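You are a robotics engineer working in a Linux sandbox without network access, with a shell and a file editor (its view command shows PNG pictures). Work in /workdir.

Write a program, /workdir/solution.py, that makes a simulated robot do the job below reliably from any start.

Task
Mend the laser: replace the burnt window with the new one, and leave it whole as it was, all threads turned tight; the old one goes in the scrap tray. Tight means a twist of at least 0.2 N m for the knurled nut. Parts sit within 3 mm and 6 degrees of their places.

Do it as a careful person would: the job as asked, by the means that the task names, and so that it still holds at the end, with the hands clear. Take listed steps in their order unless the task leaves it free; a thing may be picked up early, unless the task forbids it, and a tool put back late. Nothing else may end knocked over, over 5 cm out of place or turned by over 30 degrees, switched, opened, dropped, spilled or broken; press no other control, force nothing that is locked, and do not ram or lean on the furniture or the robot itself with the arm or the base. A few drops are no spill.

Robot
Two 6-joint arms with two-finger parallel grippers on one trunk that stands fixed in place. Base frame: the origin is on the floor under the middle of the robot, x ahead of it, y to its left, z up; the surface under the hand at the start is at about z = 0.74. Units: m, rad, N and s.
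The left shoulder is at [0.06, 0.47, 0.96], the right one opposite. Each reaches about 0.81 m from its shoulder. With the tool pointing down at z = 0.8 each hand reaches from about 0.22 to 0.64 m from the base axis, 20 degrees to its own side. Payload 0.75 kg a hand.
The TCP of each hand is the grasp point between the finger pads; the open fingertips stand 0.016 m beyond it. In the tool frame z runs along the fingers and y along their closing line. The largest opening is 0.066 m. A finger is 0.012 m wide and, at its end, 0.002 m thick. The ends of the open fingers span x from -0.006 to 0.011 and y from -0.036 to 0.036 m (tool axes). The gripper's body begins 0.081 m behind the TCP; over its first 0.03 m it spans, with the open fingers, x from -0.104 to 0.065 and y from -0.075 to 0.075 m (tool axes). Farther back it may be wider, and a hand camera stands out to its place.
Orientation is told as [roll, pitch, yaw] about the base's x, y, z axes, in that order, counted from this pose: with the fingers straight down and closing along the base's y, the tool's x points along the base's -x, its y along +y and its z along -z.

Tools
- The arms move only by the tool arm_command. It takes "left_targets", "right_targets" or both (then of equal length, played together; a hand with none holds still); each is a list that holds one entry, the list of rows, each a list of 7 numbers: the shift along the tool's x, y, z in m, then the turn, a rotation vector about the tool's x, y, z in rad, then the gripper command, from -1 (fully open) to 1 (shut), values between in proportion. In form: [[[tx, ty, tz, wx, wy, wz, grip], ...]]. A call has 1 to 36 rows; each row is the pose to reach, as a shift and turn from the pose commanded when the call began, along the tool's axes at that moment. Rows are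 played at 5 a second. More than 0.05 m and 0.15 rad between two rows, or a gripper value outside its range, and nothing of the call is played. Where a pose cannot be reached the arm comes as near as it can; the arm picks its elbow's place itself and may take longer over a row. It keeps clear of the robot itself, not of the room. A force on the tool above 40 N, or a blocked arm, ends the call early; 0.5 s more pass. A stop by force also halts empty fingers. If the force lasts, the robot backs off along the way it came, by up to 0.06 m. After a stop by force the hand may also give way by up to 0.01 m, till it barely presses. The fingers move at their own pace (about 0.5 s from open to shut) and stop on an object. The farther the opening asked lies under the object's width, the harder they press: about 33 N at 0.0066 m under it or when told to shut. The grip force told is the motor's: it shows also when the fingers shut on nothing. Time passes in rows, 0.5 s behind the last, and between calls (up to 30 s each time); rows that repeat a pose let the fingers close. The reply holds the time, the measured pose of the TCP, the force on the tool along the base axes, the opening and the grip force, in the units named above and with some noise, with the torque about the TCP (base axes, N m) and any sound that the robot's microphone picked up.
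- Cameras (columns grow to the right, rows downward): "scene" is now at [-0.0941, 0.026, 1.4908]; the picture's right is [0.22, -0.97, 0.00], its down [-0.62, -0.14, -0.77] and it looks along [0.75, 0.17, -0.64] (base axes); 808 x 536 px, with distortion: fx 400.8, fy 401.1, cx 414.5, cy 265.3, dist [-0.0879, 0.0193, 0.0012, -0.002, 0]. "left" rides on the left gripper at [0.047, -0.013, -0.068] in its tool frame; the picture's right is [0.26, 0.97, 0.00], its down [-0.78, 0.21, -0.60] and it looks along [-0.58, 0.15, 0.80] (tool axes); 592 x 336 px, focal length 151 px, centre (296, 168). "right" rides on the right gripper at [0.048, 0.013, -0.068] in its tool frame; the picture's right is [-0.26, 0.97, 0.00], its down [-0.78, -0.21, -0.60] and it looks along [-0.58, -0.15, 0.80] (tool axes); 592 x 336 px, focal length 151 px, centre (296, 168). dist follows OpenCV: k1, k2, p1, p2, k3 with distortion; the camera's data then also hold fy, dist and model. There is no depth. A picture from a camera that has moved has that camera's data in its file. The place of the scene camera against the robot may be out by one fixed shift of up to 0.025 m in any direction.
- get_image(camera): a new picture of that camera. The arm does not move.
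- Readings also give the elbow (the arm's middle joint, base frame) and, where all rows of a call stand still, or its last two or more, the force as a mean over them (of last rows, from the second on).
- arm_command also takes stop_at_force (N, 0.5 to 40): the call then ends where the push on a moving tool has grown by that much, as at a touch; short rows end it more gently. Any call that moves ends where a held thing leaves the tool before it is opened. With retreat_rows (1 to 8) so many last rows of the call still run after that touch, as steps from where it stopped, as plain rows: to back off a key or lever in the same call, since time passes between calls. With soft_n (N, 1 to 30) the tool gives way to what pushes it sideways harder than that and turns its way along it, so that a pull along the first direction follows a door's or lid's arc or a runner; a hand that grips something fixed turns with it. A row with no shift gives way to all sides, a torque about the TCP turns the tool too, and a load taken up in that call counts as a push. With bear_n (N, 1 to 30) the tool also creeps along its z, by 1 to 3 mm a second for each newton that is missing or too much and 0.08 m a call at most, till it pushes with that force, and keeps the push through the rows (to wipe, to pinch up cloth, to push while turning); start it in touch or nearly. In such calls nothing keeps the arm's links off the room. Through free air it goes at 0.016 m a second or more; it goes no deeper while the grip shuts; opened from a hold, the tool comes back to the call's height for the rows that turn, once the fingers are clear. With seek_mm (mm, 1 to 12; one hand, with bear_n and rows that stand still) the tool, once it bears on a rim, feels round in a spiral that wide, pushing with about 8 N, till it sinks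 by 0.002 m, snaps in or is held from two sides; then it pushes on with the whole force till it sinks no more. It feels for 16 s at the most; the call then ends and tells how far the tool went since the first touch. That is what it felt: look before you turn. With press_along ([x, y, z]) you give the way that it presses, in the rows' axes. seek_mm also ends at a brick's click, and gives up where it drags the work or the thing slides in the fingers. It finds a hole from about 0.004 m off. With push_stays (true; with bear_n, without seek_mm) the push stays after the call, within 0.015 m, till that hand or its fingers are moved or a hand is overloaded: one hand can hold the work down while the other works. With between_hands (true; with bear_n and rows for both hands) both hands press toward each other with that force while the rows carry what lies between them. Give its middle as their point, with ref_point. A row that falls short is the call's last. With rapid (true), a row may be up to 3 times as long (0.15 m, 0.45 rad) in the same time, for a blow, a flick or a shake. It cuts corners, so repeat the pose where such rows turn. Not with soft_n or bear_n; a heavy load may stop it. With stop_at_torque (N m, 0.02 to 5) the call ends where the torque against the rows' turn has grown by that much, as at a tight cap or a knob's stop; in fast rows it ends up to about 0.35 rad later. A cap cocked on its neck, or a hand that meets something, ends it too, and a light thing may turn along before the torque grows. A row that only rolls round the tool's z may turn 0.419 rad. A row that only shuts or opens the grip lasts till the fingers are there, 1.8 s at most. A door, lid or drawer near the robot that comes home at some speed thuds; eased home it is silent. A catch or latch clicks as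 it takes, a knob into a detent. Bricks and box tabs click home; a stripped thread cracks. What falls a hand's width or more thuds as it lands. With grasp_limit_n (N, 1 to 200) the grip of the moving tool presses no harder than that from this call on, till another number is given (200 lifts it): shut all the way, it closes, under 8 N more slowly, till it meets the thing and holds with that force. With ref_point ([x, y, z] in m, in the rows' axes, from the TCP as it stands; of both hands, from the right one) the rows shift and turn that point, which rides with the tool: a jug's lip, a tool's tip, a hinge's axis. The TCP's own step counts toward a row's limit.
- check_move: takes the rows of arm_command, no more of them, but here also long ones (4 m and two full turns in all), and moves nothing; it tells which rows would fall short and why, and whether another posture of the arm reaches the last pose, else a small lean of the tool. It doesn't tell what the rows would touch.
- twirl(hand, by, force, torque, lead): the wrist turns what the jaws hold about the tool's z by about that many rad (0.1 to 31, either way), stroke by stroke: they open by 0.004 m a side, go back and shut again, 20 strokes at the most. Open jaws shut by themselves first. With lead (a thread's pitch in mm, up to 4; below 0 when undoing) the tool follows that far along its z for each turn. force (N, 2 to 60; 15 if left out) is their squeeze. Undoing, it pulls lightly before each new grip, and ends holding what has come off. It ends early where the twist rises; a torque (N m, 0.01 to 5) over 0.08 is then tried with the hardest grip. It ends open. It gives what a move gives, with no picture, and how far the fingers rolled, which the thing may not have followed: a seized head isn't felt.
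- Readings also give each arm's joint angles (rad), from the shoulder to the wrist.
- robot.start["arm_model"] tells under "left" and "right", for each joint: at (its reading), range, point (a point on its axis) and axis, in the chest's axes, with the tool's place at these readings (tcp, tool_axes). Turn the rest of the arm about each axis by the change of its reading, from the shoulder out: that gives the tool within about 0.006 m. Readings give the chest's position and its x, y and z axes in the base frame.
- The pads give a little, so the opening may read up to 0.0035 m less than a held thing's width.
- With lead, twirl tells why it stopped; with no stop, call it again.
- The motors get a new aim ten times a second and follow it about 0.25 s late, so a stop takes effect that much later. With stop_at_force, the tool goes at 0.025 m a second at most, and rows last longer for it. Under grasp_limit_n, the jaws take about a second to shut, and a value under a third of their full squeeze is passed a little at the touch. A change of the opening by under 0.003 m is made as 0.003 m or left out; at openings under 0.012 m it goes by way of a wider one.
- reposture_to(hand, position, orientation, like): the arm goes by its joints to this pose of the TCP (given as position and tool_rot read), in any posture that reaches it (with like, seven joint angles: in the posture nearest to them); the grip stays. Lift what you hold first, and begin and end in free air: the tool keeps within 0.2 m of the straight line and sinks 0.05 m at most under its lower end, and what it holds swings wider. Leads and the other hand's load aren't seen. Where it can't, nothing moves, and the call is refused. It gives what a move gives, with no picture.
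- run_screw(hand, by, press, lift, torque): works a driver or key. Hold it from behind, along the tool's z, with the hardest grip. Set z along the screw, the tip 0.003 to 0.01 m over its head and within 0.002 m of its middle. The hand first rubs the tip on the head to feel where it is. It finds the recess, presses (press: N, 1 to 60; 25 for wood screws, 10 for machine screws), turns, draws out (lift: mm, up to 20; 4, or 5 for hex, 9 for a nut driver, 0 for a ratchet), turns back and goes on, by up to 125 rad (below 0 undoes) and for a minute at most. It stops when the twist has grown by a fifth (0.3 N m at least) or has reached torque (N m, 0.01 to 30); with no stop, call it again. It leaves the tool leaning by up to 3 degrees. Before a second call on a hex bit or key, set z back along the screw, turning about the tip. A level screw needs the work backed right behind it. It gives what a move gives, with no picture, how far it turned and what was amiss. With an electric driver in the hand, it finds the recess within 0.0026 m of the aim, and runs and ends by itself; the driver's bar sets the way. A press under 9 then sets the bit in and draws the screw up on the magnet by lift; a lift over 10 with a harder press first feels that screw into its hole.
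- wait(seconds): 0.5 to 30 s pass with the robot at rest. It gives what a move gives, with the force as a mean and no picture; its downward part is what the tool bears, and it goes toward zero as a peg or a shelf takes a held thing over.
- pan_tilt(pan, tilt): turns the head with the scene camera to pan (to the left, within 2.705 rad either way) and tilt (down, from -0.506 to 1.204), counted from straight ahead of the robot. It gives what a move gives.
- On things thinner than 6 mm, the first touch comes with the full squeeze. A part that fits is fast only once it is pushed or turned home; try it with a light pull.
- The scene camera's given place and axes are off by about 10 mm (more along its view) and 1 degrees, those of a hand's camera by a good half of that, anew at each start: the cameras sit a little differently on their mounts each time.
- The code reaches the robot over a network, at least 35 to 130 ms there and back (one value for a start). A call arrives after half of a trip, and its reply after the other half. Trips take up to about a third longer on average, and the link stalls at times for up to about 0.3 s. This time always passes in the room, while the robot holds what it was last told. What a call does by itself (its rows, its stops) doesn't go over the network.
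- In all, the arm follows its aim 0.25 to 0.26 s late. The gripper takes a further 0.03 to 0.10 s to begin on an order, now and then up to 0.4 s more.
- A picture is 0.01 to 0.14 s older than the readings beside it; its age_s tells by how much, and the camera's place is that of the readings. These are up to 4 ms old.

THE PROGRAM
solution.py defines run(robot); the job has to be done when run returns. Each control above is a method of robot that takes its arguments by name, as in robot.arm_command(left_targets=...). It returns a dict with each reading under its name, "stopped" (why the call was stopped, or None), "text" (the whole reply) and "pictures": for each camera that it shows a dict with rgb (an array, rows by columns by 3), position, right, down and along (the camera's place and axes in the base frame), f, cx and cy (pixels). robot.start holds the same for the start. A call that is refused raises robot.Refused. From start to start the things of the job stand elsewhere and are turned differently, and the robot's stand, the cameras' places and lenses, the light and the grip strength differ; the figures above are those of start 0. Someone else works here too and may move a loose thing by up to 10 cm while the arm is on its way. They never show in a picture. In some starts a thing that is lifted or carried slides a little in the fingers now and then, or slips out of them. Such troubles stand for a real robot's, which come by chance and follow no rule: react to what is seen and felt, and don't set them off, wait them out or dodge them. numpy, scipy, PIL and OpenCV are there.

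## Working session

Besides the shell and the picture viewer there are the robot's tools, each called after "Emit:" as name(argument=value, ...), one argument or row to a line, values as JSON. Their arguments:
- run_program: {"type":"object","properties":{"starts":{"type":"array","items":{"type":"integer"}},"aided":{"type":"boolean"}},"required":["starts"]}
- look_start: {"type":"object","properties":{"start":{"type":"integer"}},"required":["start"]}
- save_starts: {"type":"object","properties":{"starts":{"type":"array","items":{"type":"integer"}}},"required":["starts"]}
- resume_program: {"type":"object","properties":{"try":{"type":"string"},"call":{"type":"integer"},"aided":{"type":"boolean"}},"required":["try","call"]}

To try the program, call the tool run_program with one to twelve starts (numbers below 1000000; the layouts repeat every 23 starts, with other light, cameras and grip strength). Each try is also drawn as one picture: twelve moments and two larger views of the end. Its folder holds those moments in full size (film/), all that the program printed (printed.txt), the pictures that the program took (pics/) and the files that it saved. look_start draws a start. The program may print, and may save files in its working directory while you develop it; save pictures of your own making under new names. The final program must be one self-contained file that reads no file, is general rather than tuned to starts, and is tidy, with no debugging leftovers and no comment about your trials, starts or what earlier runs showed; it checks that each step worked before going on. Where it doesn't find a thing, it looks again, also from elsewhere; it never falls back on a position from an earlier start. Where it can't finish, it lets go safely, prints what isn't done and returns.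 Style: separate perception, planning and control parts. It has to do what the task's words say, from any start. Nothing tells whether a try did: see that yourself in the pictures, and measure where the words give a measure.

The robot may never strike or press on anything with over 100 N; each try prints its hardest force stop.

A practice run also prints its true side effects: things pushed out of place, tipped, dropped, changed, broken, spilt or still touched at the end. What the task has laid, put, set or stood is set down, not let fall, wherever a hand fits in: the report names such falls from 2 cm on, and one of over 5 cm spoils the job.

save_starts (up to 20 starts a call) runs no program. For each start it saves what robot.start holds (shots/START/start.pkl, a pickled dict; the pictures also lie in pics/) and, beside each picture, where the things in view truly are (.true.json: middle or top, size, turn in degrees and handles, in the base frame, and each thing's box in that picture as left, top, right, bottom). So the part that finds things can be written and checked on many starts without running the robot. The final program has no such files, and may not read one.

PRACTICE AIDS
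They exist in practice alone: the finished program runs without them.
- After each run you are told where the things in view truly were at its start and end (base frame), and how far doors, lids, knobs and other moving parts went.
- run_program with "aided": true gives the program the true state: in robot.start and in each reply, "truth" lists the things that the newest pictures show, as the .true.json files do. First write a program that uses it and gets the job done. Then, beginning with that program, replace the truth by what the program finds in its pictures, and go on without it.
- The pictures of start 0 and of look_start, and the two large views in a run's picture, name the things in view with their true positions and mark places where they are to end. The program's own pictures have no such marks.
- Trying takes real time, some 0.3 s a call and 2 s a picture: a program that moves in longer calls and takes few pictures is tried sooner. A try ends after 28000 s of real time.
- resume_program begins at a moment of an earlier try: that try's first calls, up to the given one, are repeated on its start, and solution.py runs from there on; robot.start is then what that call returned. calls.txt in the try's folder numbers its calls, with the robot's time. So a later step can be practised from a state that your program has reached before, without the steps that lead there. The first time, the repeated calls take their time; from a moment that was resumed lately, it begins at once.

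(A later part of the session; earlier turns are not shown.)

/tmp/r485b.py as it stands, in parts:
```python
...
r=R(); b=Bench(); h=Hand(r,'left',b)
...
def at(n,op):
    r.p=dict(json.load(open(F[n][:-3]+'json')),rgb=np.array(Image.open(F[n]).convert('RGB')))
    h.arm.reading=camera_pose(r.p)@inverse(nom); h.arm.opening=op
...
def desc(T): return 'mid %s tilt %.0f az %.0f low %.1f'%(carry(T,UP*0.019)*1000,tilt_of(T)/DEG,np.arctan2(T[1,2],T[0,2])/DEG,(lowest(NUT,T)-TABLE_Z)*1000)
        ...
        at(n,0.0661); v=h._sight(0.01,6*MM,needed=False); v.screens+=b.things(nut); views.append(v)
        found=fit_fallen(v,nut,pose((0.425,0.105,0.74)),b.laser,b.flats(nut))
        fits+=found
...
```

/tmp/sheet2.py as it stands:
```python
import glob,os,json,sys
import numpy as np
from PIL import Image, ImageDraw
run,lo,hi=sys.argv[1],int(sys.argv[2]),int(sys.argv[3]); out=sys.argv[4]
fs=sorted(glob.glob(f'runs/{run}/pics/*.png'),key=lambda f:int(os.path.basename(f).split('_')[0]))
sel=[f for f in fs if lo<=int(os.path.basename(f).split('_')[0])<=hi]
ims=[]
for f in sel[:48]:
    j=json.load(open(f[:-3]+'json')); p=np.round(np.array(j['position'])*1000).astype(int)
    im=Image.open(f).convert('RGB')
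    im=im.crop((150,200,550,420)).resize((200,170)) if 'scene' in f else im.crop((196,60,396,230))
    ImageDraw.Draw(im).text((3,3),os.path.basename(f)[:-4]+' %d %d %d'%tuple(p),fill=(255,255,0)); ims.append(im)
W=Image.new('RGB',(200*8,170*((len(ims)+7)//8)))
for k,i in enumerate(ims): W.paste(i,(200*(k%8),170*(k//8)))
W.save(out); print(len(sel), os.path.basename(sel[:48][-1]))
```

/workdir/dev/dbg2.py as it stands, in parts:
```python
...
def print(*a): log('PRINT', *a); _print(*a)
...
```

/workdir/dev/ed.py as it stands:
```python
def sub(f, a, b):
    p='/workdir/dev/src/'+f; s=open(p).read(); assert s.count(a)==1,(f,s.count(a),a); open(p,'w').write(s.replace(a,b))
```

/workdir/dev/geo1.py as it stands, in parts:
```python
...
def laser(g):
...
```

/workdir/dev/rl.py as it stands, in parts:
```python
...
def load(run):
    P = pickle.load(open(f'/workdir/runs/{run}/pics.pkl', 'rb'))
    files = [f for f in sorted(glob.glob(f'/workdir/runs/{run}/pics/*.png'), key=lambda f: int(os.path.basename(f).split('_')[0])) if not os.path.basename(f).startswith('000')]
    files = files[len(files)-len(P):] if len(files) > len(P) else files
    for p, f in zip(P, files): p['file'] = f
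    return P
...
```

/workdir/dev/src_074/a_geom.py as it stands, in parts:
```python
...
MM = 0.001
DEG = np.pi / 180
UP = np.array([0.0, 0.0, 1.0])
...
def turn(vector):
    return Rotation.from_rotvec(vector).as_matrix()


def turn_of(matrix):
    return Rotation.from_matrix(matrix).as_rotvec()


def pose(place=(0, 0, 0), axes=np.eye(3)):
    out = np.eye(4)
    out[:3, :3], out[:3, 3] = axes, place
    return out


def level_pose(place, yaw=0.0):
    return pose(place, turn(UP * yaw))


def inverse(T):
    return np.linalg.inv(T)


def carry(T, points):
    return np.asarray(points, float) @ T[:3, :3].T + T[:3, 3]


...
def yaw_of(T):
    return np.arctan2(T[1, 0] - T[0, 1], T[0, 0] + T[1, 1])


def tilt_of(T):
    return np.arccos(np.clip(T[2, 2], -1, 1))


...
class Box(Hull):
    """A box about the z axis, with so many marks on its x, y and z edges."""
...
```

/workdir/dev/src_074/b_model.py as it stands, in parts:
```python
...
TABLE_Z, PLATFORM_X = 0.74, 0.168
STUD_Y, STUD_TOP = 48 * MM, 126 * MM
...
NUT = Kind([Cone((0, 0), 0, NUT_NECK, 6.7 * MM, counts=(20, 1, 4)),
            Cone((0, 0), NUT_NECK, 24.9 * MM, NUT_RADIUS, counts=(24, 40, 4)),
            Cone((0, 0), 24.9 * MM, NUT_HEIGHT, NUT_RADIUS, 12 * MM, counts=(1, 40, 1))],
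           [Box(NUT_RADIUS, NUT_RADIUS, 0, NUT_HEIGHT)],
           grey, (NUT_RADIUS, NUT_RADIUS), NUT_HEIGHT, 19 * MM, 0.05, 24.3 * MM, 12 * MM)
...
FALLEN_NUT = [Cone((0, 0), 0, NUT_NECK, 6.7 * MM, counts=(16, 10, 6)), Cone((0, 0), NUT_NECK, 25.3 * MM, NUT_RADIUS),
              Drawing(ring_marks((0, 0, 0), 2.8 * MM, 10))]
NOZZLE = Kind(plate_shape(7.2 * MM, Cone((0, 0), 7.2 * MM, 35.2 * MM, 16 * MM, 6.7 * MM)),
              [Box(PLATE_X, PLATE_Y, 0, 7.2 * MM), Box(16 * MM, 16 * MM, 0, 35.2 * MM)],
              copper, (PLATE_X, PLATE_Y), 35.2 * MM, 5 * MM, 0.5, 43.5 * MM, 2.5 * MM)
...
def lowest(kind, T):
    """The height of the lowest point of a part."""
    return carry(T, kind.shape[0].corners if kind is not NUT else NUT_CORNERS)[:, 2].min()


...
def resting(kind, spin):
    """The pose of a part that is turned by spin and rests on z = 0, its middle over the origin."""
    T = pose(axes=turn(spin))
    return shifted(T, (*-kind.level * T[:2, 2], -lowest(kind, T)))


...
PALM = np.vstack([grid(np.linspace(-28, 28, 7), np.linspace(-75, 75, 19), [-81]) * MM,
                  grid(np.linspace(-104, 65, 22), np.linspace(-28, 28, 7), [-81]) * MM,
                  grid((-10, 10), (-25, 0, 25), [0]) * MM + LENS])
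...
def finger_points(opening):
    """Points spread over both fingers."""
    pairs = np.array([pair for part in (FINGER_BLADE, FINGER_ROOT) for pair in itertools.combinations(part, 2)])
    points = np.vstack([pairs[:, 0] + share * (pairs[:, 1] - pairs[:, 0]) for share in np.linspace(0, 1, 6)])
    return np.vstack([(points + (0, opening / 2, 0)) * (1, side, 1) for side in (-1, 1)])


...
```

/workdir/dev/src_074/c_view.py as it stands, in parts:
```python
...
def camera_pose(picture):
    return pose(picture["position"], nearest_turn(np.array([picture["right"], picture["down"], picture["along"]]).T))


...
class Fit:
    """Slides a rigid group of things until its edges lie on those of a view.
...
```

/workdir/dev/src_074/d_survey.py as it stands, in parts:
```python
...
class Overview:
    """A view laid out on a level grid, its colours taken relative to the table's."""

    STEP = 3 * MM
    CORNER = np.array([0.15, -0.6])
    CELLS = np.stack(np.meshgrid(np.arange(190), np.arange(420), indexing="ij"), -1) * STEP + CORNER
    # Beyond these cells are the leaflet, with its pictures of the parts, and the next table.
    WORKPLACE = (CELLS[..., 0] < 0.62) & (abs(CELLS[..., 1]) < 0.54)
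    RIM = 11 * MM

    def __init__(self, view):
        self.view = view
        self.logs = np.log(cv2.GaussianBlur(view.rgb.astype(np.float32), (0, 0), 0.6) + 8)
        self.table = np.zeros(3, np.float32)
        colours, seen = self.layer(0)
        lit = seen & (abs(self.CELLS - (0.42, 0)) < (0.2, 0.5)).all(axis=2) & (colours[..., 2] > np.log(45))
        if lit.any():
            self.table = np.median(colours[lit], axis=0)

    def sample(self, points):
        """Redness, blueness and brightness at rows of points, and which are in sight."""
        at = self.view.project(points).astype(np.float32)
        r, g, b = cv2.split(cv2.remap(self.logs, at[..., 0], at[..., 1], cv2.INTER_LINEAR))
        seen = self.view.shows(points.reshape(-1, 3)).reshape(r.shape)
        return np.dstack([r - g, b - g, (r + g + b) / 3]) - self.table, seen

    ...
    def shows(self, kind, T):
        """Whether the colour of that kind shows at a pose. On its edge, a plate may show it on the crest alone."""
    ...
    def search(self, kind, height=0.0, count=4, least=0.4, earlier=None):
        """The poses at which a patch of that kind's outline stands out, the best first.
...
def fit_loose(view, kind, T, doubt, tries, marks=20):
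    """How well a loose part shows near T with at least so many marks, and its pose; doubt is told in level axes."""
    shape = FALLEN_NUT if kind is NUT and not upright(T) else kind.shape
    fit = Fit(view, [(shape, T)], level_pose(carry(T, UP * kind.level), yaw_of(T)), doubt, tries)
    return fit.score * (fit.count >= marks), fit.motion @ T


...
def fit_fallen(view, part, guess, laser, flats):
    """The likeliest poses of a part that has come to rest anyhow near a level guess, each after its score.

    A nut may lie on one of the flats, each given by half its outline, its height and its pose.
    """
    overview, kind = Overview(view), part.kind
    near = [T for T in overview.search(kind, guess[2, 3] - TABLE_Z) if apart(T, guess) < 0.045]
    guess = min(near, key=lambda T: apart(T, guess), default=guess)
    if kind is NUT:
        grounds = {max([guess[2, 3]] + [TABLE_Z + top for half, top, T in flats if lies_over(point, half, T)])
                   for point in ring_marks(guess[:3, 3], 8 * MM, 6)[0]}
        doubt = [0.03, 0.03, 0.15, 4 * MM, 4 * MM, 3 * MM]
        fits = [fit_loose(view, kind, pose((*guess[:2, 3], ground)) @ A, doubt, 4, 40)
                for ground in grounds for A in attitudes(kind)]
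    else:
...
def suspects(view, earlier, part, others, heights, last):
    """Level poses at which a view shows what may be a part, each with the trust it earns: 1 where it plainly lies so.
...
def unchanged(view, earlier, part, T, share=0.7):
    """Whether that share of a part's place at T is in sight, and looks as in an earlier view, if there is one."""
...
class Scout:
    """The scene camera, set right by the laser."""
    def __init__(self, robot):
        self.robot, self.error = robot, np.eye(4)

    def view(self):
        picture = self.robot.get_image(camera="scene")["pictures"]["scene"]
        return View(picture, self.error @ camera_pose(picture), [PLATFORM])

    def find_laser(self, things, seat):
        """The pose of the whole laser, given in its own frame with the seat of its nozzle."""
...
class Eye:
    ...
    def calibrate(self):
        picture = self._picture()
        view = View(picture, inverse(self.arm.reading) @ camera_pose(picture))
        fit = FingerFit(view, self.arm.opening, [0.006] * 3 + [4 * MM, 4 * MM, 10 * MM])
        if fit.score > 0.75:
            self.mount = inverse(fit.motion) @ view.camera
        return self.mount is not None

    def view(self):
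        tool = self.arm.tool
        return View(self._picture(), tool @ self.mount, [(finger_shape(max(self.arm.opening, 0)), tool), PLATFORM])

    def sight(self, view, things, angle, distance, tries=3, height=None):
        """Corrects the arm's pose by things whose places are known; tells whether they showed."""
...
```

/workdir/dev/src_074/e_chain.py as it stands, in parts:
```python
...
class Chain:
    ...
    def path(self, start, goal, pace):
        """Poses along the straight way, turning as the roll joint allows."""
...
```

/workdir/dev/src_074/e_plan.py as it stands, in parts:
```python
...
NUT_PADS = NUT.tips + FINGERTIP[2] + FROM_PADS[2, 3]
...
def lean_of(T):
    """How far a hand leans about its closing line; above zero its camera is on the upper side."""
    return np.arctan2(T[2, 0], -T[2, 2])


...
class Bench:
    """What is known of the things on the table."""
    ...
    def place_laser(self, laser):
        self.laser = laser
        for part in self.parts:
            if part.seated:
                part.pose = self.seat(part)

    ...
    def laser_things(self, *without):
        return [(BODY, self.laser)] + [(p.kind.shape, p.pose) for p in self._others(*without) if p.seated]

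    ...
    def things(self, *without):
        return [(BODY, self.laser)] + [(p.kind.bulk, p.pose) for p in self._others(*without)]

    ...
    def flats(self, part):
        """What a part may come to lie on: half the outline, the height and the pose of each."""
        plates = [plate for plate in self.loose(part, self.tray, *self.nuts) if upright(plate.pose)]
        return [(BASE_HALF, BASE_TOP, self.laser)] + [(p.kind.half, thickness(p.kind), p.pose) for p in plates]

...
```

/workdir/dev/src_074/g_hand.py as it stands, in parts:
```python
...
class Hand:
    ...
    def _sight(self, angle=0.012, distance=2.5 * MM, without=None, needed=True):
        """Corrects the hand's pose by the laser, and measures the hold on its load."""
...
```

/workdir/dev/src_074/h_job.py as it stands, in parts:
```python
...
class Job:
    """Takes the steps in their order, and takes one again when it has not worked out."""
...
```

View /tmp/a.png

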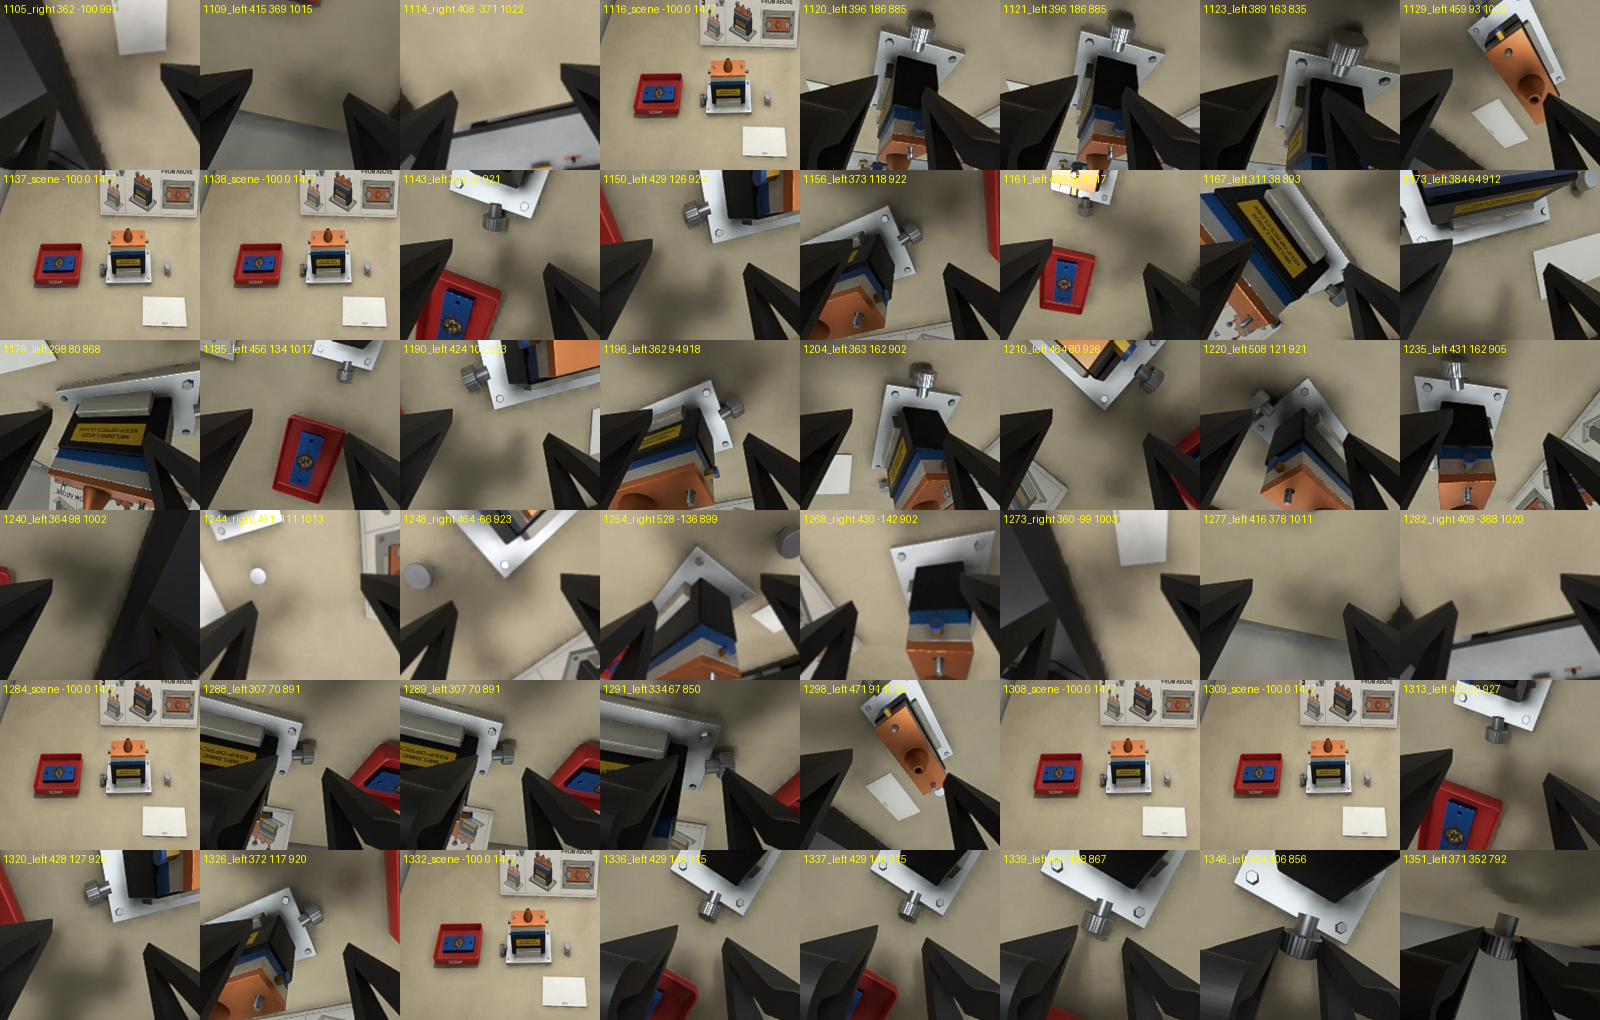

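```bash
cd /workdir; cat > /tmp/r485c.py <<'E'
__name__='x'
exec(open('/tmp/r485b.py').read())
def P(n,c): 
    f=f'/workdir/runs/075_start485/pics/{n:03d}_{c}.png'
    return dict(json.load(open(f[:-3]+'json')),rgb=np.array(Image.open(f).convert('RGB')))
class R2:
    def get_image(s,camera): return dict(pictures={camera:s.p})
    def pan_tilt(s,**k): pass
r2=R2(); sc=Scout(r2); b0=Bench()
r2.p=P(8,'scene'); L=sc.find_laser(b0.laser_things(), b0.nozzle.seat); sc.error=b.laser@inverse(L)@sc.error
r2.p=P(705,'scene'); wo=sc.view()
for n in (714,758,838):
    r2.p=P(n,'scene'); v=sc.view()
    print(n,[(g[:3,3]*1000,t, unchanged(v,wo,nut,g,0.1)) for g,t in suspects(v,wo,nut,b.things(nut),(0,b.stack,STUD_TOP),pose((0.42,0.09,0.9)))])
for n in (718,725,731):
    at(n,0.0661); v=h._sight(0.01,6*MM,needed=False); v.screens+=b.things(nut)
    print(n,'patches',[T[:2,3]*1000 for T in Overview(v).search(NUT,0)])
    for tilt in (np.pi/2,1.8):
        A=level_pose((0,0,0),np.pi)@resting(NUT,(tilt,0,0))
        s,T=fit_loose(v,NUT,pose((0.425,0.103,0.74))@A,[0.03,0.03,0.15,4*MM,4*MM,3*MM],4,40); print('   ',tilt,'%.2f'%s,desc(T))
E
time python3 /tmp/r485c.py; sed -n 90,210p dev/src/c_view.py
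```

```text
[0, 27, 46, 48] True
True [-5.14 -1.25  0.8 ] [-2.99  1.67 -3.68]
True [-5.13 -1.21  0.81] [-3.    1.67 -3.71]
True [-5.11 -1.16  0.83] [-3.01  1.68 -3.71]
714 [(array([420., 105., 740.]), 0.1, np.False_), (array([468.,  93., 740.]), 0.1, np.False_), (array([372., 192., 740.]), 0.1, np.True_), (array([399.,  81., 740.]), 0.0, np.True_), (array([321.,  63., 855.]), 0.0, np.True_), (array([315.,  60., 866.]), 0.0, np.True_), (array([381., -54., 855.]), 0.0, np.True_), (array([369., -54., 866.]), 0.0, np.True_), (array([ 435., -138.,  740.]), 0.0, np.True_), (array([399., -60., 740.]), 0.0, np.True_), (array([324., -51., 855.]), 0.0, np.True_), (array([315., -51., 866.]), 0.0, np.True_), (array([ 351., -117.,  855.]), 0.0, np.True_), (array([ 342., -114.,  866.]), 0.0, np.True_), (array([465., -63., 740.]), 0.0, np.True_)]
758 [(array([420., 105., 740.]), 0.1, np.False_), (array([468.,  93., 740.]), 0.1, np.False_), (array([399.,  81., 740.]), 0.0, np.True_), (array([321.,  60., 855.]), 0.0, np.True_), (array([315.,  60., 866.]), 0.0, np.True_), (array([378., -57., 855.]), 0.0, np.True_), (array([369., -54., 866.]), 0.0, np.True_), (array([ 435., -138.,  740.]), 0.0, np.True_), (array([399., -60., 740.]), 0.0, np.True_), (array([324., -51., 855.]), 0.0, np.True_), (array([315., -51., 866.]), 0.0, np.True_), (array([ 351., -117.,  855.]), 0.0, np.True_), (array([ 342., -114.,  866.]), 0.0, np.True_), (array([465., -63., 740.]), 0.0, np.True_)]
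838 [(array([420., 105., 740.]), 0.1, np.False_), (array([468.,  93., 740.]), 0.1, np.False_), (array([399.,  81., 740.]), 0.0, np.True_), (array([321.,  60., 855.]), 0.0, np.True_), (array([315.,  60., 866.]), 0.0, np.True_), (array([378., -57., 855.]), 0.0, np.True_), (array([369., -54., 866.]), 0.0, np.True_), (array([ 435., -138.,  740.]), 0.0, np.True_), (array([399., -60., 740.]), 0.0, np.True_), (array([324., -51., 855.]), 0.0, np.True_), (array([315., -51., 866.]), 0.0, np.True_), (array([ 351., -117.,  855.]), 0.0, np.True_), (array([ 342., -114.,  866.]), 0.0, np.True_), (array([465., -63., 740.]), 0.0, np.True_)]
718 patches [array([405.,  24.]), array([474.,  81.]), array([405.,  78.])]
    1.5707963267948966 0.47 mid [429.06  98.89 753.49] tilt 90 az 83 low 0.9
    1.8 0.71 mid [432.42 109.6  754.79] tilt 103 az 97 low 1.0
725 patches [array([477.,  84.]), array([405., -51.]), array([405.,  12.]), array([405.,  81.])]
    1.5707963267948966 0.71 mid [431.87 111.29 752.62] tilt 91 az 97 low -0.1
    1.8 0.40 mid [422.4   99.86 754.34] tilt 103 az 75 low 0.6
731 patches [array([474.,  84.]), array([ 300., -147.]), array([402.,  36.]), array([402.,  81.])]
    1.5707963267948966 0.44 mid [421.94  92.98 753.57] tilt 90 az 100 low 0.9
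    1.8 0.37 mid [422.02  99.65 753.87] tilt 103 az 79 low 0.1
        if self._ridges is None:
            dx, dy = (cv2.Sobel(self.tone, cv2.CV_32F, *order, scale=1 / 8) for order in ((1, 0), (0, 1)))
            xx, xy, yy = (dx * dx).sum(axis=2), (dx * dy).sum(axis=2), (dy * dy).sum(axis=2)
            strength = np.clip((np.sqrt(xx + yy) - 0.012) / 0.04, 0, 1)
            angle = np.arctan2(2 * xy, xx - yy) / 2
            self._ridges = np.array([cv2.GaussianBlur(strength * np.cos(angle - k * np.pi / 8) ** 16, (0, 0), 2.0)
                                     for k in range(8)])
        return self._ridges


class Fit:
    """Slides a rigid group of things until its edges lie on those of a view.

    The group turns about and shifts along the axes of pivot; doubt holds the
    standard deviations of those three turns and three shifts. Afterwards
    motion is the correction found, score the share of marks that met an edge
    and count the number of marks in sight.
    """

    NOISE_PX = 2.0

    def __init__(self, view, things, pivot, doubt, tries=4):
        self.view, self.things, self.pivot = view, things, pivot
        self.doubt = np.array(doubt, float)
        self.motion, self.score, self.count = np.eye(4), 0.0, 0
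        fits = [self._refine(start, (2.5, 1.8, 1.2)) for start in self._starts(tries)]
        fits = [fit for fit in fits if fit]
        best = fits and self._refine(max(fits, key=self._merit)[0], (1.2, 0.9, 0.8))
        if best:
            change, self.score, self.count = best
            self.motion = self._motion(change)

    def _motion(self, change):
        return self.pivot @ pose(change[3:], turn(change[:3])) @ inverse(self.pivot)

    def _merit(self, fit):
        return fit[1] - 0.004 * ((fit[0] / self.doubt) ** 2).sum()

    def _marks(self, change):
        motion = self._motion(change)
        return self.view.marks([(shape, motion @ T) for shape, T in self.things])

    def _starts(self, tries):
        """The prior guess, and the best distinct ones of many guesses around it."""
        starts = [np.zeros(6)]
        points, tangents = self._marks(starts[0])
        if tries < 2 or len(points) < 12:
            return starts
        view, dice = self.view, np.random.default_rng(1)
        few = dice.permutation(len(points))[:160]
        to_camera = inverse(view.camera)
        normals = view.normals(carry(to_camera, points[few]), tangents[few] @ to_camera[:3, :3].T)
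        layer = np.round(np.arctan2(normals[:, 1], normals[:, 0]) * 8 / np.pi).astype(int) % 8
        local = carry(inverse(self.pivot), points[few])
        guesses = dice.normal(size=(400 * tries, 6)) * self.doubt * 1.2
        for narrowing in (0.35, 0.15, 0):
            moved = local @ turn(guesses[:, :3]).transpose(0, 2, 1) + guesses[:, None, 3:]
            at = view.pixels(carry(to_camera @ self.pivot, moved))
            cell = np.clip(np.round(at), 0, view.size - 1).astype(int)
            merit = view.ridges()[layer, cell[..., 1], cell[..., 0]].mean(axis=1)
            order = np.argsort(0.001 * ((guesses / self.doubt) ** 2).sum(axis=1) - merit)
            if narrowing:
                kept = guesses[order[:10 * tries]]
                spawn = np.repeat(kept, 20, axis=0)
                guesses = np.vstack([kept, spawn + dice.normal(size=spawn.shape) * self.doubt * narrowing])
        chosen = []
        for i in order[:40 * tries]:
            if len(chosen) < tries and all(np.linalg.norm(at[i] - at[j], axis=1).mean() > 2.5 for j in chosen):
                chosen.append(i)
        return starts + list(guesses[chosen])

    def _edges(self, at, normals, reach):
        return self.view.edges_across(at, normals, reach)

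    def _refine(self, change, widths):
        view, to_camera = self.view, inverse(self.view.camera)
        axes = to_camera[:3, :3] @ self.pivot[:3, :3]
        prior = np.diag(self.doubt ** -2.0)
        for width in widths:
            points, tangents = self._marks(change)
            if len(points) < 12:
                return None
            points = carry(to_camera, points)
            normals = view.normals(points, tangents @ to_camera[:3, :3].T)
            offset, strength = self._edges(view.pixels(points), normals, np.ceil(2.5 * width + 1))
            depth = points[:, 2:]
            pull = view.focal[0] / depth * np.c_[normals, -(normals * points[:, :2]).sum(axis=1)[:, None] / depth]
            lever = points - carry(to_camera @ self.pivot, change[3:])
            slopes = np.c_[np.cross(lever, pull) @ axes, pull @ axes]
            step = np.zeros(6)
            for _ in range(4):
                miss = offset - (slopes @ step)[:, None]
                vote = strength * np.exp(-0.5 * (miss / width) ** 2)
                total = vote.sum(axis=1)
                weighted = slopes.T * (total / (total + 0.2) / self.NOISE_PX ** 2)
                stiffness = weighted @ slopes + prior
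                mean_miss = (vote * miss).sum(axis=1) / (total + 1e-9)
                step += np.linalg.solve(stiffness, weighted @ mean_miss - prior @ (change + step))
            change = change + step
        return change, vote.max(axis=1).mean(), len(points)


class FingerFit(Fit):
    """Fits the outline of the dark fingers, with the tool frame as the world."""

    NOISE_PX = 1.0

    def __init__(self, view, opening, doubt):
        self.outline = finger_marks(opening)
        super().__init__(view, [], view.camera, doubt, tries=6)

    def _marks(self, change):
        motion = self._motion(change)
        points, tangents = carry(motion, self.outline[0]), self.outline[1] @ motion[:3, :3].T
        clear = self.view.shows(points)
        return points[clear], tangents[clear]

    def _edges(self, at, normals, reach):
        return self.view.edges_across(at, normals, reach, rising=True)


real	0m10.957s
user	0m15.447s
sys	0m0.201s
```

```bash
cd /workdir; cat > /tmp/e2.py <<'E'
exec(open('/workdir/dev/ed.py').read())
sub('d_survey.py','''    """A view laid out on a level grid, its colours taken relative to the table's."""
''','''    """A view laid out on a level grid, its colours taken relative to the table's; masks hide places from it."""
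''')
sub('d_survey.py','''    def __init__(self, view):
        self.view = view
        self.logs''','''    def __init__(self, view, masks=()):
        self.view, self.masks = view, masks
        self.logs''')
sub('d_survey.py','''        seen = self.view.shows(points.reshape(-1, 3)).reshape(r.shape)
''','''        seen = self.view.shows(points.reshape(-1, 3), self.masks).reshape(r.shape)
''')
sub('d_survey.py','''    overview, kind = Overview(view), part.kind
    near = [''','''    # The corners of steel flats have a nut's colour and size.
    masks = [([Box(*half, 0, NUT.level + MM)], T) for half, _, T in flats if part.kind is NUT]
    overview, kind = Overview(view, masks), part.kind
    near = [''')
E
python3 /tmp/e2.py; sed -i 's/pose((0.425,0.105,0.74))/pose((0.42,0.105,0.74))/' /tmp/r485b.py; time python3 /tmp/r485b.py; python3 /tmp/sheet2.py 075_start485 1336 1500 /tmp/a.png; tail -n 45 runs/075_start485/calls.txt | tr '\n' ';'
```

```text
[0, 27, 46, 48] True
True [-5.14 -1.25  0.8 ] [-2.99  1.67 -3.68]
True [-5.13 -1.21  0.81] [-3.    1.67 -3.71]
True [-5.11 -1.16  0.83] [-3.01  1.68 -3.71]
718 [('0.63', 'mid [432.61 109.98 754.63] tilt 65 az 104 low 0.5'), ('0.62', 'mid [428.59 110.94 752.28] tilt 90 az 112 low -0.3')]
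   best 0.65 mid [432.61 109.98 754.63] tilt 65 az 104 low 0.5
725 [('0.71', 'mid [426.54 108.51 751.04] tilt 90 az -163 low -1.6'), ('0.70', 'mid [425.98 108.76 752.12] tilt 90 az -174 low -0.5')]
   best 0.66 mid [432.72 110.54 754.69] tilt 91 az 97 low 2.0
731 [('0.67', 'mid [431.67 111.62 752.49] tilt 91 az 104 low -0.2'), ('0.64', 'mid [435.08 100.37 752.22] tilt 90 az -72 low -0.4')]
   best 0.67 mid [431.67 111.62 752.49] tilt 91 az 104 low -0.2
763 [('0.63', 'mid [432.39 110.21 754.06] tilt 65 az 102 low -0.0'), ('0.60', 'mid [432.42 110.86 753.83] tilt 91 az 97 low 1.2')]
   best 0.64 mid [432.39 110.21 754.06] tilt 65 az 102 low -0.0
770 [('0.72', 'mid [432.24 111.41 752.48] tilt 91 az 97 low -0.2'), ('0.66', 'mid [425.98 108.92 752.07] tilt 90 az -175 low -0.6')]
   best 0.67 mid [432.42 110.86 753.83] tilt 91 az 97 low 1.2
776 [('0.65', 'mid [431.76 112.04 752.65] tilt 91 az 103 low -0.1'), ('0.60', 'mid [431.49 105.38 754.68] tilt 65 az 19 low 0.5')]
   best 0.67 mid [432.24 111.41 752.48] tilt 91 az 97 low -0.2
842 [('0.65', 'mid [427.35 110.62 753.28] tilt 90 az 106 low 0.6'), ('0.65', 'mid [432.23 111.4  753.59] tilt 90 az 99 low 0.9')]
   best 0.68 mid [427.35 110.62 753.28] tilt 90 az 106 low 0.6
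849 [('0.68', 'mid [426.74 108.53 750.76] tilt 90 az -164 low -1.8'), ('0.64', 'mid [426.01 108.97 751.85] tilt 90 az -172 low -0.8')]
   best 0.70 mid [432.23 111.4  753.59] tilt 90 az 99 low 0.9
855 [('0.66', 'mid [432.57 111.85 752.45] tilt 91 az 98 low -0.3'), ('0.65', 'mid [432.17 111.92 752.35] tilt 91 az 102 low -0.4')]
   best 0.70 mid [432.57 111.85 752.45] tilt 91 az 98 low -0.3
18 1412_left.png
1310 2957.3 s arm_command;1311 2960.1 s arm_command;1312 2963.1 s arm_command;1313 2966.3 s arm_command;1314 2966.4 s get_image;1315 2969.6 s arm_command;1316 2972.2 s arm_command;1317 2975.1 s arm_command;1318 2978.1 s arm_command;1319 2980.9 s arm_command;1320 2981.1 s get_image;1321 2987.2 s arm_command;1322 2990.0 s arm_command;1323 2993.2 s arm_command;1324 2993.3 s get_image;1325 2994.7 s arm_command;1326 2999.2 s arm_command;1327 3002.2 s arm_command;1328 3002.3 s get_image;1329 3005.3 s arm_command;1330 3006.2 s arm_command;1331 3006.3 s get_image;1332 3009.5 s arm_command;1333 3010.3 s arm_command;1334 3011.1 s arm_command;1335 3012.4 s arm_command;1336 3015.2 s arm_command;1337 3015.3 s get_image;1338 3018.7 s arm_command;1339 3022.1 s arm_command;1340 3026.8 s arm_command;1341 3030.2 s arm_command;1342 3030.3 s get_image;1343 3033.1 s arm_command;1344 3035.9 s arm_command;1345 3038.1 s arm_command;1346 3038.2 s get_image;1347 3040.8 s arm_command;1348 3043.8 s arm_command;1349 3045.2 s arm_command;1350 3048.1 s arm_command;1351 3051.8 s arm_command;1352 3056.4 s arm_command;1353 3058.5 s arm_command;1354 3059.5 s arm_command;
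real	0m25.270s
user	0m27.061s
sys	0m0.187s
```

View /tmp/a.png

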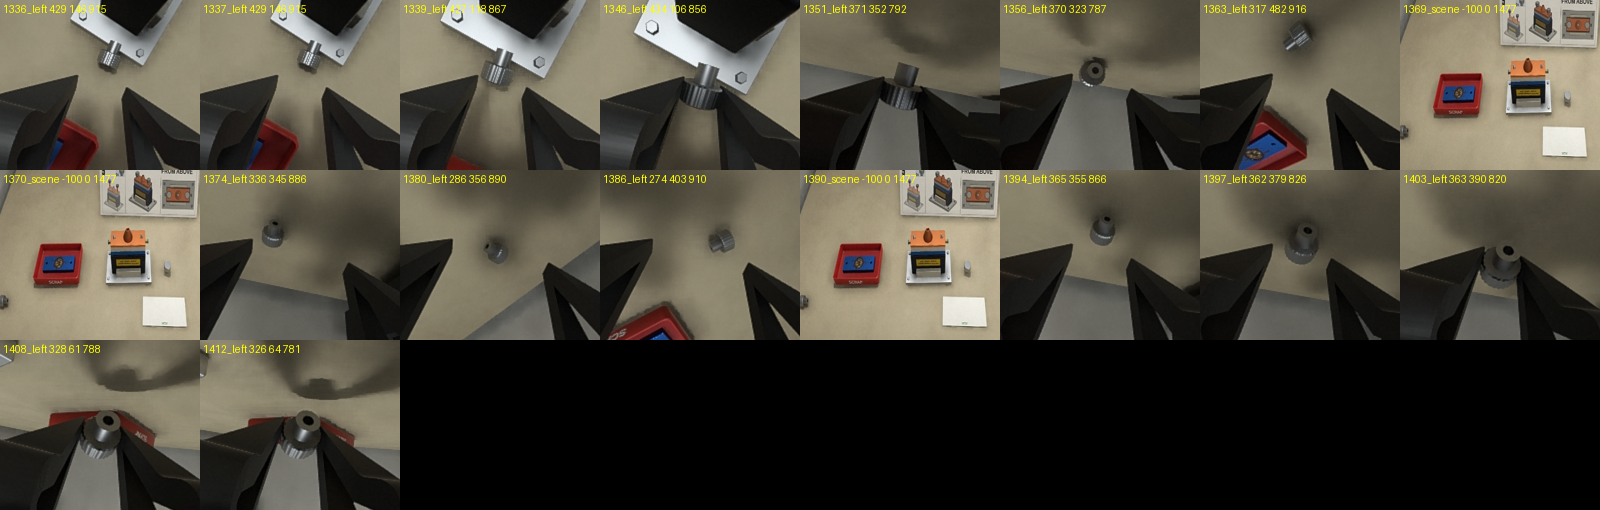

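```bash
cd /workdir; cat > /tmp/r485d.py <<'E'
__name__='x'
exec(open('/tmp/r485b.py').read())
for n in (1346,1351,1403,1408,1412):
    at(n,0.0243); v=h.eye.view(); T=h.arm.tool; best=(0,None)
    for ang in np.arange(-150,151,15)*DEG:
        hold=pose((0,0,9*MM))@pose(axes=turn((0,ang,0)))@pose(axes=np.array([[0,1,0],[1,0,0],[0,0,-1.]]))@pose(-UP*NUT_PADS)
        G=T@hold
        f=Fit(v,[(FALLEN_NUT,G)],G@pose(UP*NUT_PADS),[0.15,0.01,0.01,0.5*MM,4*MM,4*MM],4)
        if f.score>best[0] and f.count>40: best=(f.score,f.motion@G)
    G=best[1]
    print(n,'lean true %.2f read %.2f'%(lean_of(T),lean_of(h.arm.reading)),'score %.2f'%best[0],desc(G),'palm low %.1f'%((carry(T,PALM)[:,2].min()-TABLE_Z)*1000),'finger low %.1f'%((carry(T,finger_points(0.0243))[:,2].min()-TABLE_Z)*1000),'pads in tool',carry(inverse(T)@G,UP*NUT_PADS)*1000)
E
python3 /tmp/r485d.py
```

```text
[0, 27, 46, 48] True
True [-5.14 -1.25  0.8 ] [-2.99  1.67 -3.68]
True [-5.13 -1.21  0.81] [-3.    1.67 -3.71]
True [-5.11 -1.16  0.83] [-3.01  1.68 -3.71]
1346 lean true 0.53 read 0.48 score 0.79 mid [417.87 104.96 767.3 ] tilt 104 az 101 low 13.5 palm low 51.6 finger low 20.5 pads in tool [2.15 0.26 9.71]
1351 lean true -0.91 read -0.97 score 0.82 mid [352.05 439.92 783.85] tilt 21 az 87 low 23.7 palm low 48.1 finger low 35.1 pads in tool [ 2.04  0.24 10.33]
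1403 lean true -0.45 read -0.51 score 0.73 mid [348.77 464.77 777.48] tilt 92 az 85 low 24.7 palm low 80.4 finger low 25.7 pads in tool [1.02 0.11 6.95]
1408 lean true -0.91 read -0.97 score 0.72 mid [373.53 131.96 783.3 ] tilt 66 az 44 low 29.3 palm low 44.6 finger low 31.7 pads in tool [1.24 0.03 7.  ]
1412 lean true -0.91 read -0.97 score 0.75 mid [372.92 134.14 776.67] tilt 66 az 43 low 22.7 palm low 38.5 finger low 25.1 pads in tool [0.91 0.1  7.32]
```

```bash
cd /workdir; python3 /tmp/sheet2.py 075_start495 375 660 /tmp/a.png
```

```text
76 557_right.png
```

View /tmp/a.png

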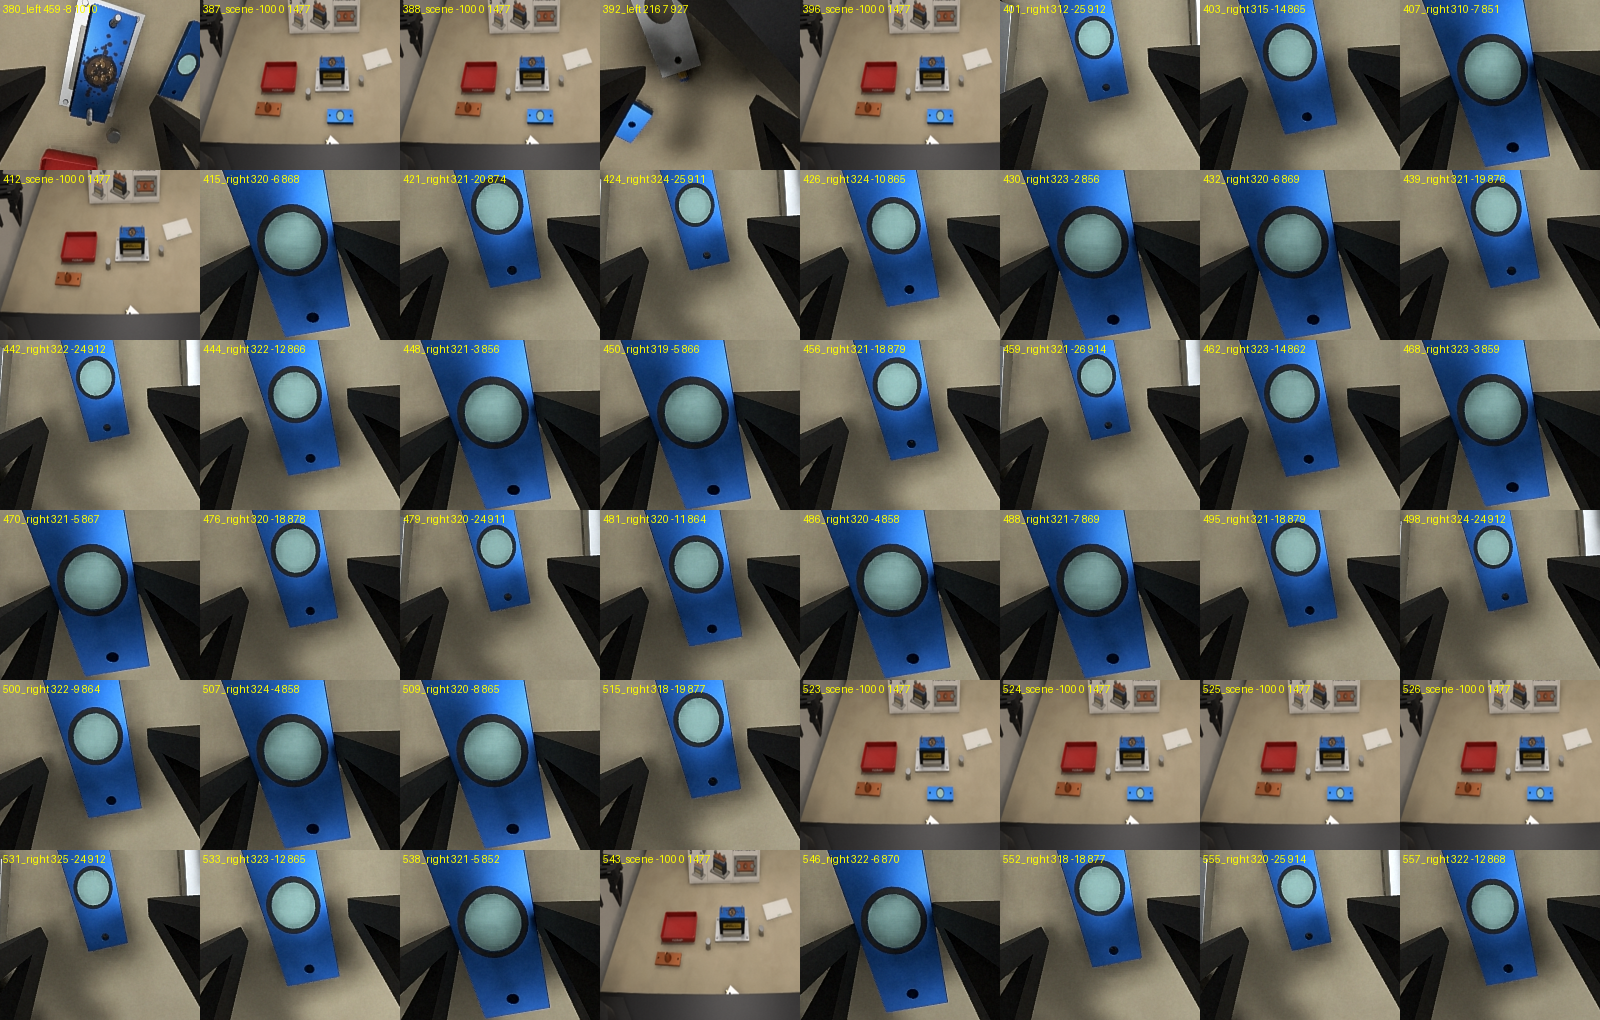

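```bash
cd /workdir; python3 /tmp/sheet2.py 075_start503 262 420 /tmp/a.png; grep -n "def hand_pose" -A8 dev/src/a_geom.py; grep -n "def yaw_of" -A12 dev/src/a_geom.py;  grep -n "def tilt_of" -A4 dev/src/a_geom.py
```

```text
31 415_left.png
87:def yaw_of(T):
88-    return np.arctan2(T[1, 0] - T[0, 1], T[0, 0] + T[1, 1])
89-
90-
91-def tilt_of(T):
92-    return np.arccos(np.clip(T[2, 2], -1, 1))
93-
94-
95-def unit(vector):
96-    return np.asarray(vector, float) / max(np.linalg.norm(vector), 1e-12)
97-
98-
99-def wrap(angle, period=2 * np.pi):
91:def tilt_of(T):
92-    return np.arccos(np.clip(T[2, 2], -1, 1))
93-
94-
95-def unit(vector):
```

View /tmp/a.png

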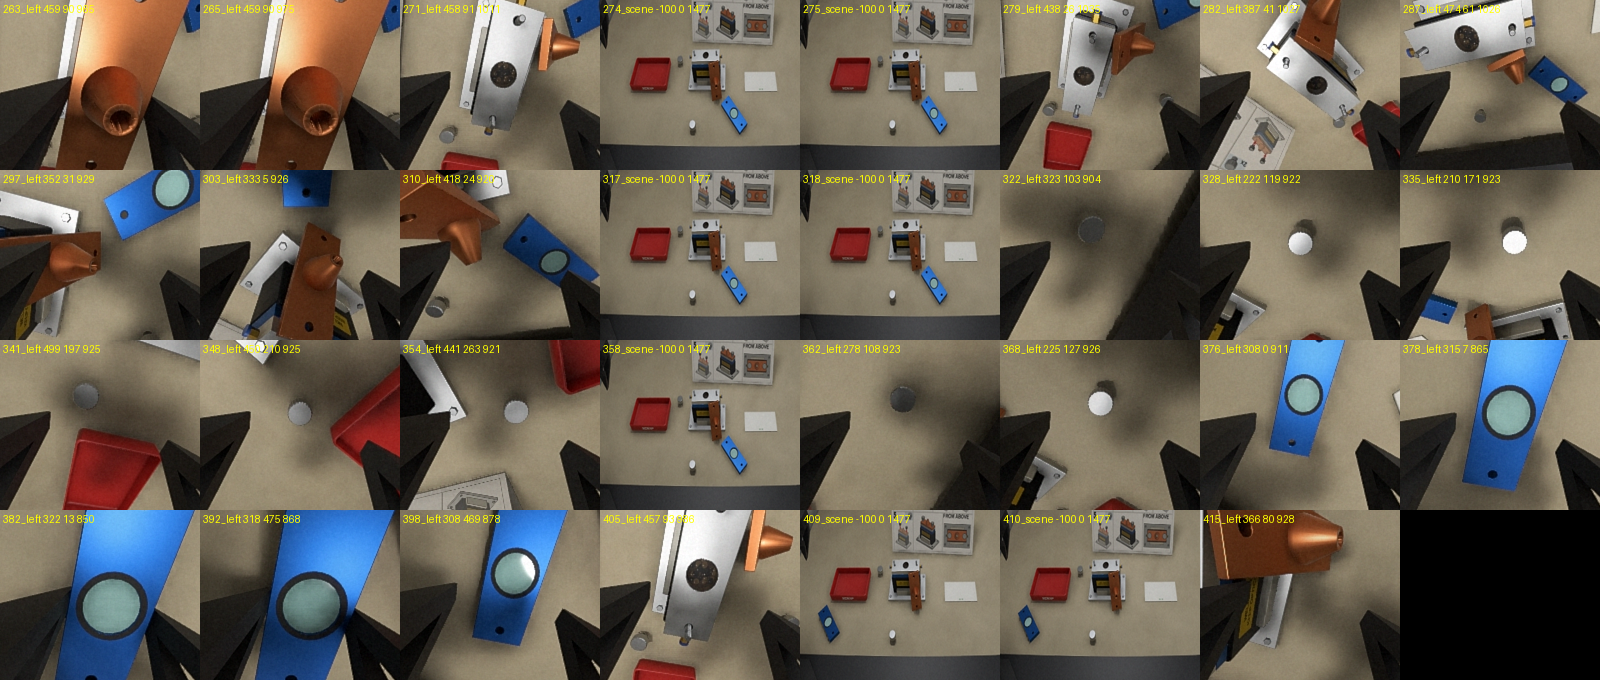

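Emit:
save_starts(
  starts=[503],
)

```text
shots/503: start.pkl, pics/000_scene.true.json, pics/000_right.true.json, pics/000_left.true.json
```

```bash
cd /workdir; cat > /tmp/r503.py <<'E'
exec(open('/workdir/dev/rl.py').read())
import time
start=pickle.load(open('/workdir/shots/503/start.pkl','rb'))
D='/workdir/runs/075_start503/pics/'
def P(n,c): 
    f=D+f'{n:03d}_{c}.png'
    return dict(json.load(open(f[:-3]+'json')),rgb=np.array(Image.open(f).convert('RGB')))
ns=sorted(int(os.path.basename(f).split('_')[0]) for f in glob.glob(D+'*_left.png'))
class R:
    start=start; Refused=KeyError
    def get_image(s,camera): return dict(pictures={camera:s.p})
    def pan_tilt(s,**k): pass
r=R(); job=Job(r); b=job.bench; h=job.hands[0]
nom=inverse(h.arm.reading)@camera_pose(start['pictures']['left'])
def at(n,op):
    r.p=P(n,'left'); h.arm.reading=camera_pose(r.p)@inverse(nom); h.arm.opening=op
at(ns[1],0.0661); print(ns[:4],h.eye.calibrate())
sc=job.scout
r.p=P(16,'scene'); L=sc.find_laser(b.laser_things(), b.nozzle.seat)
b.place_laser(pose((0.443,0.11,0.74))); sc.error=b.laser@inverse(L)@sc.error
for n_,p in zip(b.nuts,((0.502,0.249),(0.271,0.158))): n_.seated=False; n_.pose=pose((*p,0.74))
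b.new.pose=level_pose((0.312,-0.013,0.74),-48*DEG); b.tray.pose=pose((0.448,0.38,0.74))
noz=b.nozzle; noz.seated=False; noz.pose=None
at(271,0.0661)
for k in range(3):
    v=h.eye.view(); print(h.eye.sight(v,b.laser_things(),0.05,0.009,tries=20), h.arm.offset*1000, turn_of(h.arm.twist)/DEG)
def desc(T): return 'mid %s tilt %.0f z-az %.0f x-up %.2f low %.1f'%(carry(T,UP*0.018)*1000,tilt_of(T)/DEG,np.arctan2(T[1,2],T[0,2])/DEG,T[2,0],(lowest(NOZZLE,T)-TABLE_Z)*1000)
if __name__=='__main__':
  r.p=P(275,'scene'); v=sc.view()
  S=suspects(v,None,noz,b.things(noz,b.tray),(0,b.stack,STUD_TOP),pose((0.42,0.11,0.9)))
  for g,t in S: print('suspect',g[:3,3]*1000,yaw_of(g)/DEG,t)
  for g,seq in ((S[0][0],(279,282,287)),([g for g,t in S if g[2,3]<0.75][0],(297,303,310,415))):
    print('guess',g[:3,3]*1000)
    for n in seq:
        t0=time.time()
        at(n,0.0661); v=h._sight(0.01,6*MM,needed=False); v.screens+=b.things(noz)
        found=fit_fallen(v,noz,g,b.laser,b.flats(noz))
        print(n,'%.1fs'%(time.time()-t0),[('%.2f'%s,desc(T)) for s,T in found[:2]])
E
time python3 /tmp/r503.py
```

```text
[0, 35, 53, 58] True
True [-0.18  1.47 -2.65] [ 1.66 -0.91  0.08]
True [-0.22  1.43 -2.61] [ 1.68 -0.92  0.09]
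True [-0.16  1.37 -2.67] [ 1.7  -0.9   0.06]
suspect [399.  99. 740.] -35.0 0.0
suspect [423.   72.  847.8] -85.0 0.0
suspect [351.   63.  847.8] -80.0 0.0
suspect [339.  63. 866.] -80.0 0.0
suspect [366.  36. 740.] -9.999999999999998 0.0
suspect [ 537. -135.  866.] 0.0 0.0
suspect [ 558.  -138.   847.8] 0.0 0.0
guess [399.  99. 740.]
279 3.3s [('0.53', 'mid [394.18 105.93 757.42] tilt 112 z-az -33 x-up 0.92 low -3.4')]
282 3.6s [('0.52', 'mid [389.94 118.21 767.56] tilt 82 z-az 131 x-up 0.99 low 0.3')]
287 3.4s [('0.56', 'mid [383.95  94.85 760.59] tilt 87 z-az 131 x-up 1.00 low -2.9'), ('0.55', 'mid [382.73  61.46 756.99] tilt 102 z-az -49 x-up -0.98 low -2.9')]
guess [399.  99. 740.]
297 3.3s []
303 3.4s []
310 3.3s [('0.65', 'mid [362.12 123.58 761.12] tilt 67 z-az 167 x-up 0.92 low -11.4'), ('0.59', 'mid [364.86 129.4  764.54] tilt 68 z-az 166 x-up -0.91 low -11.0')]
415 3.4s []
real	0m30.887s
user	0m33.783s
sys	0m0.376s
```

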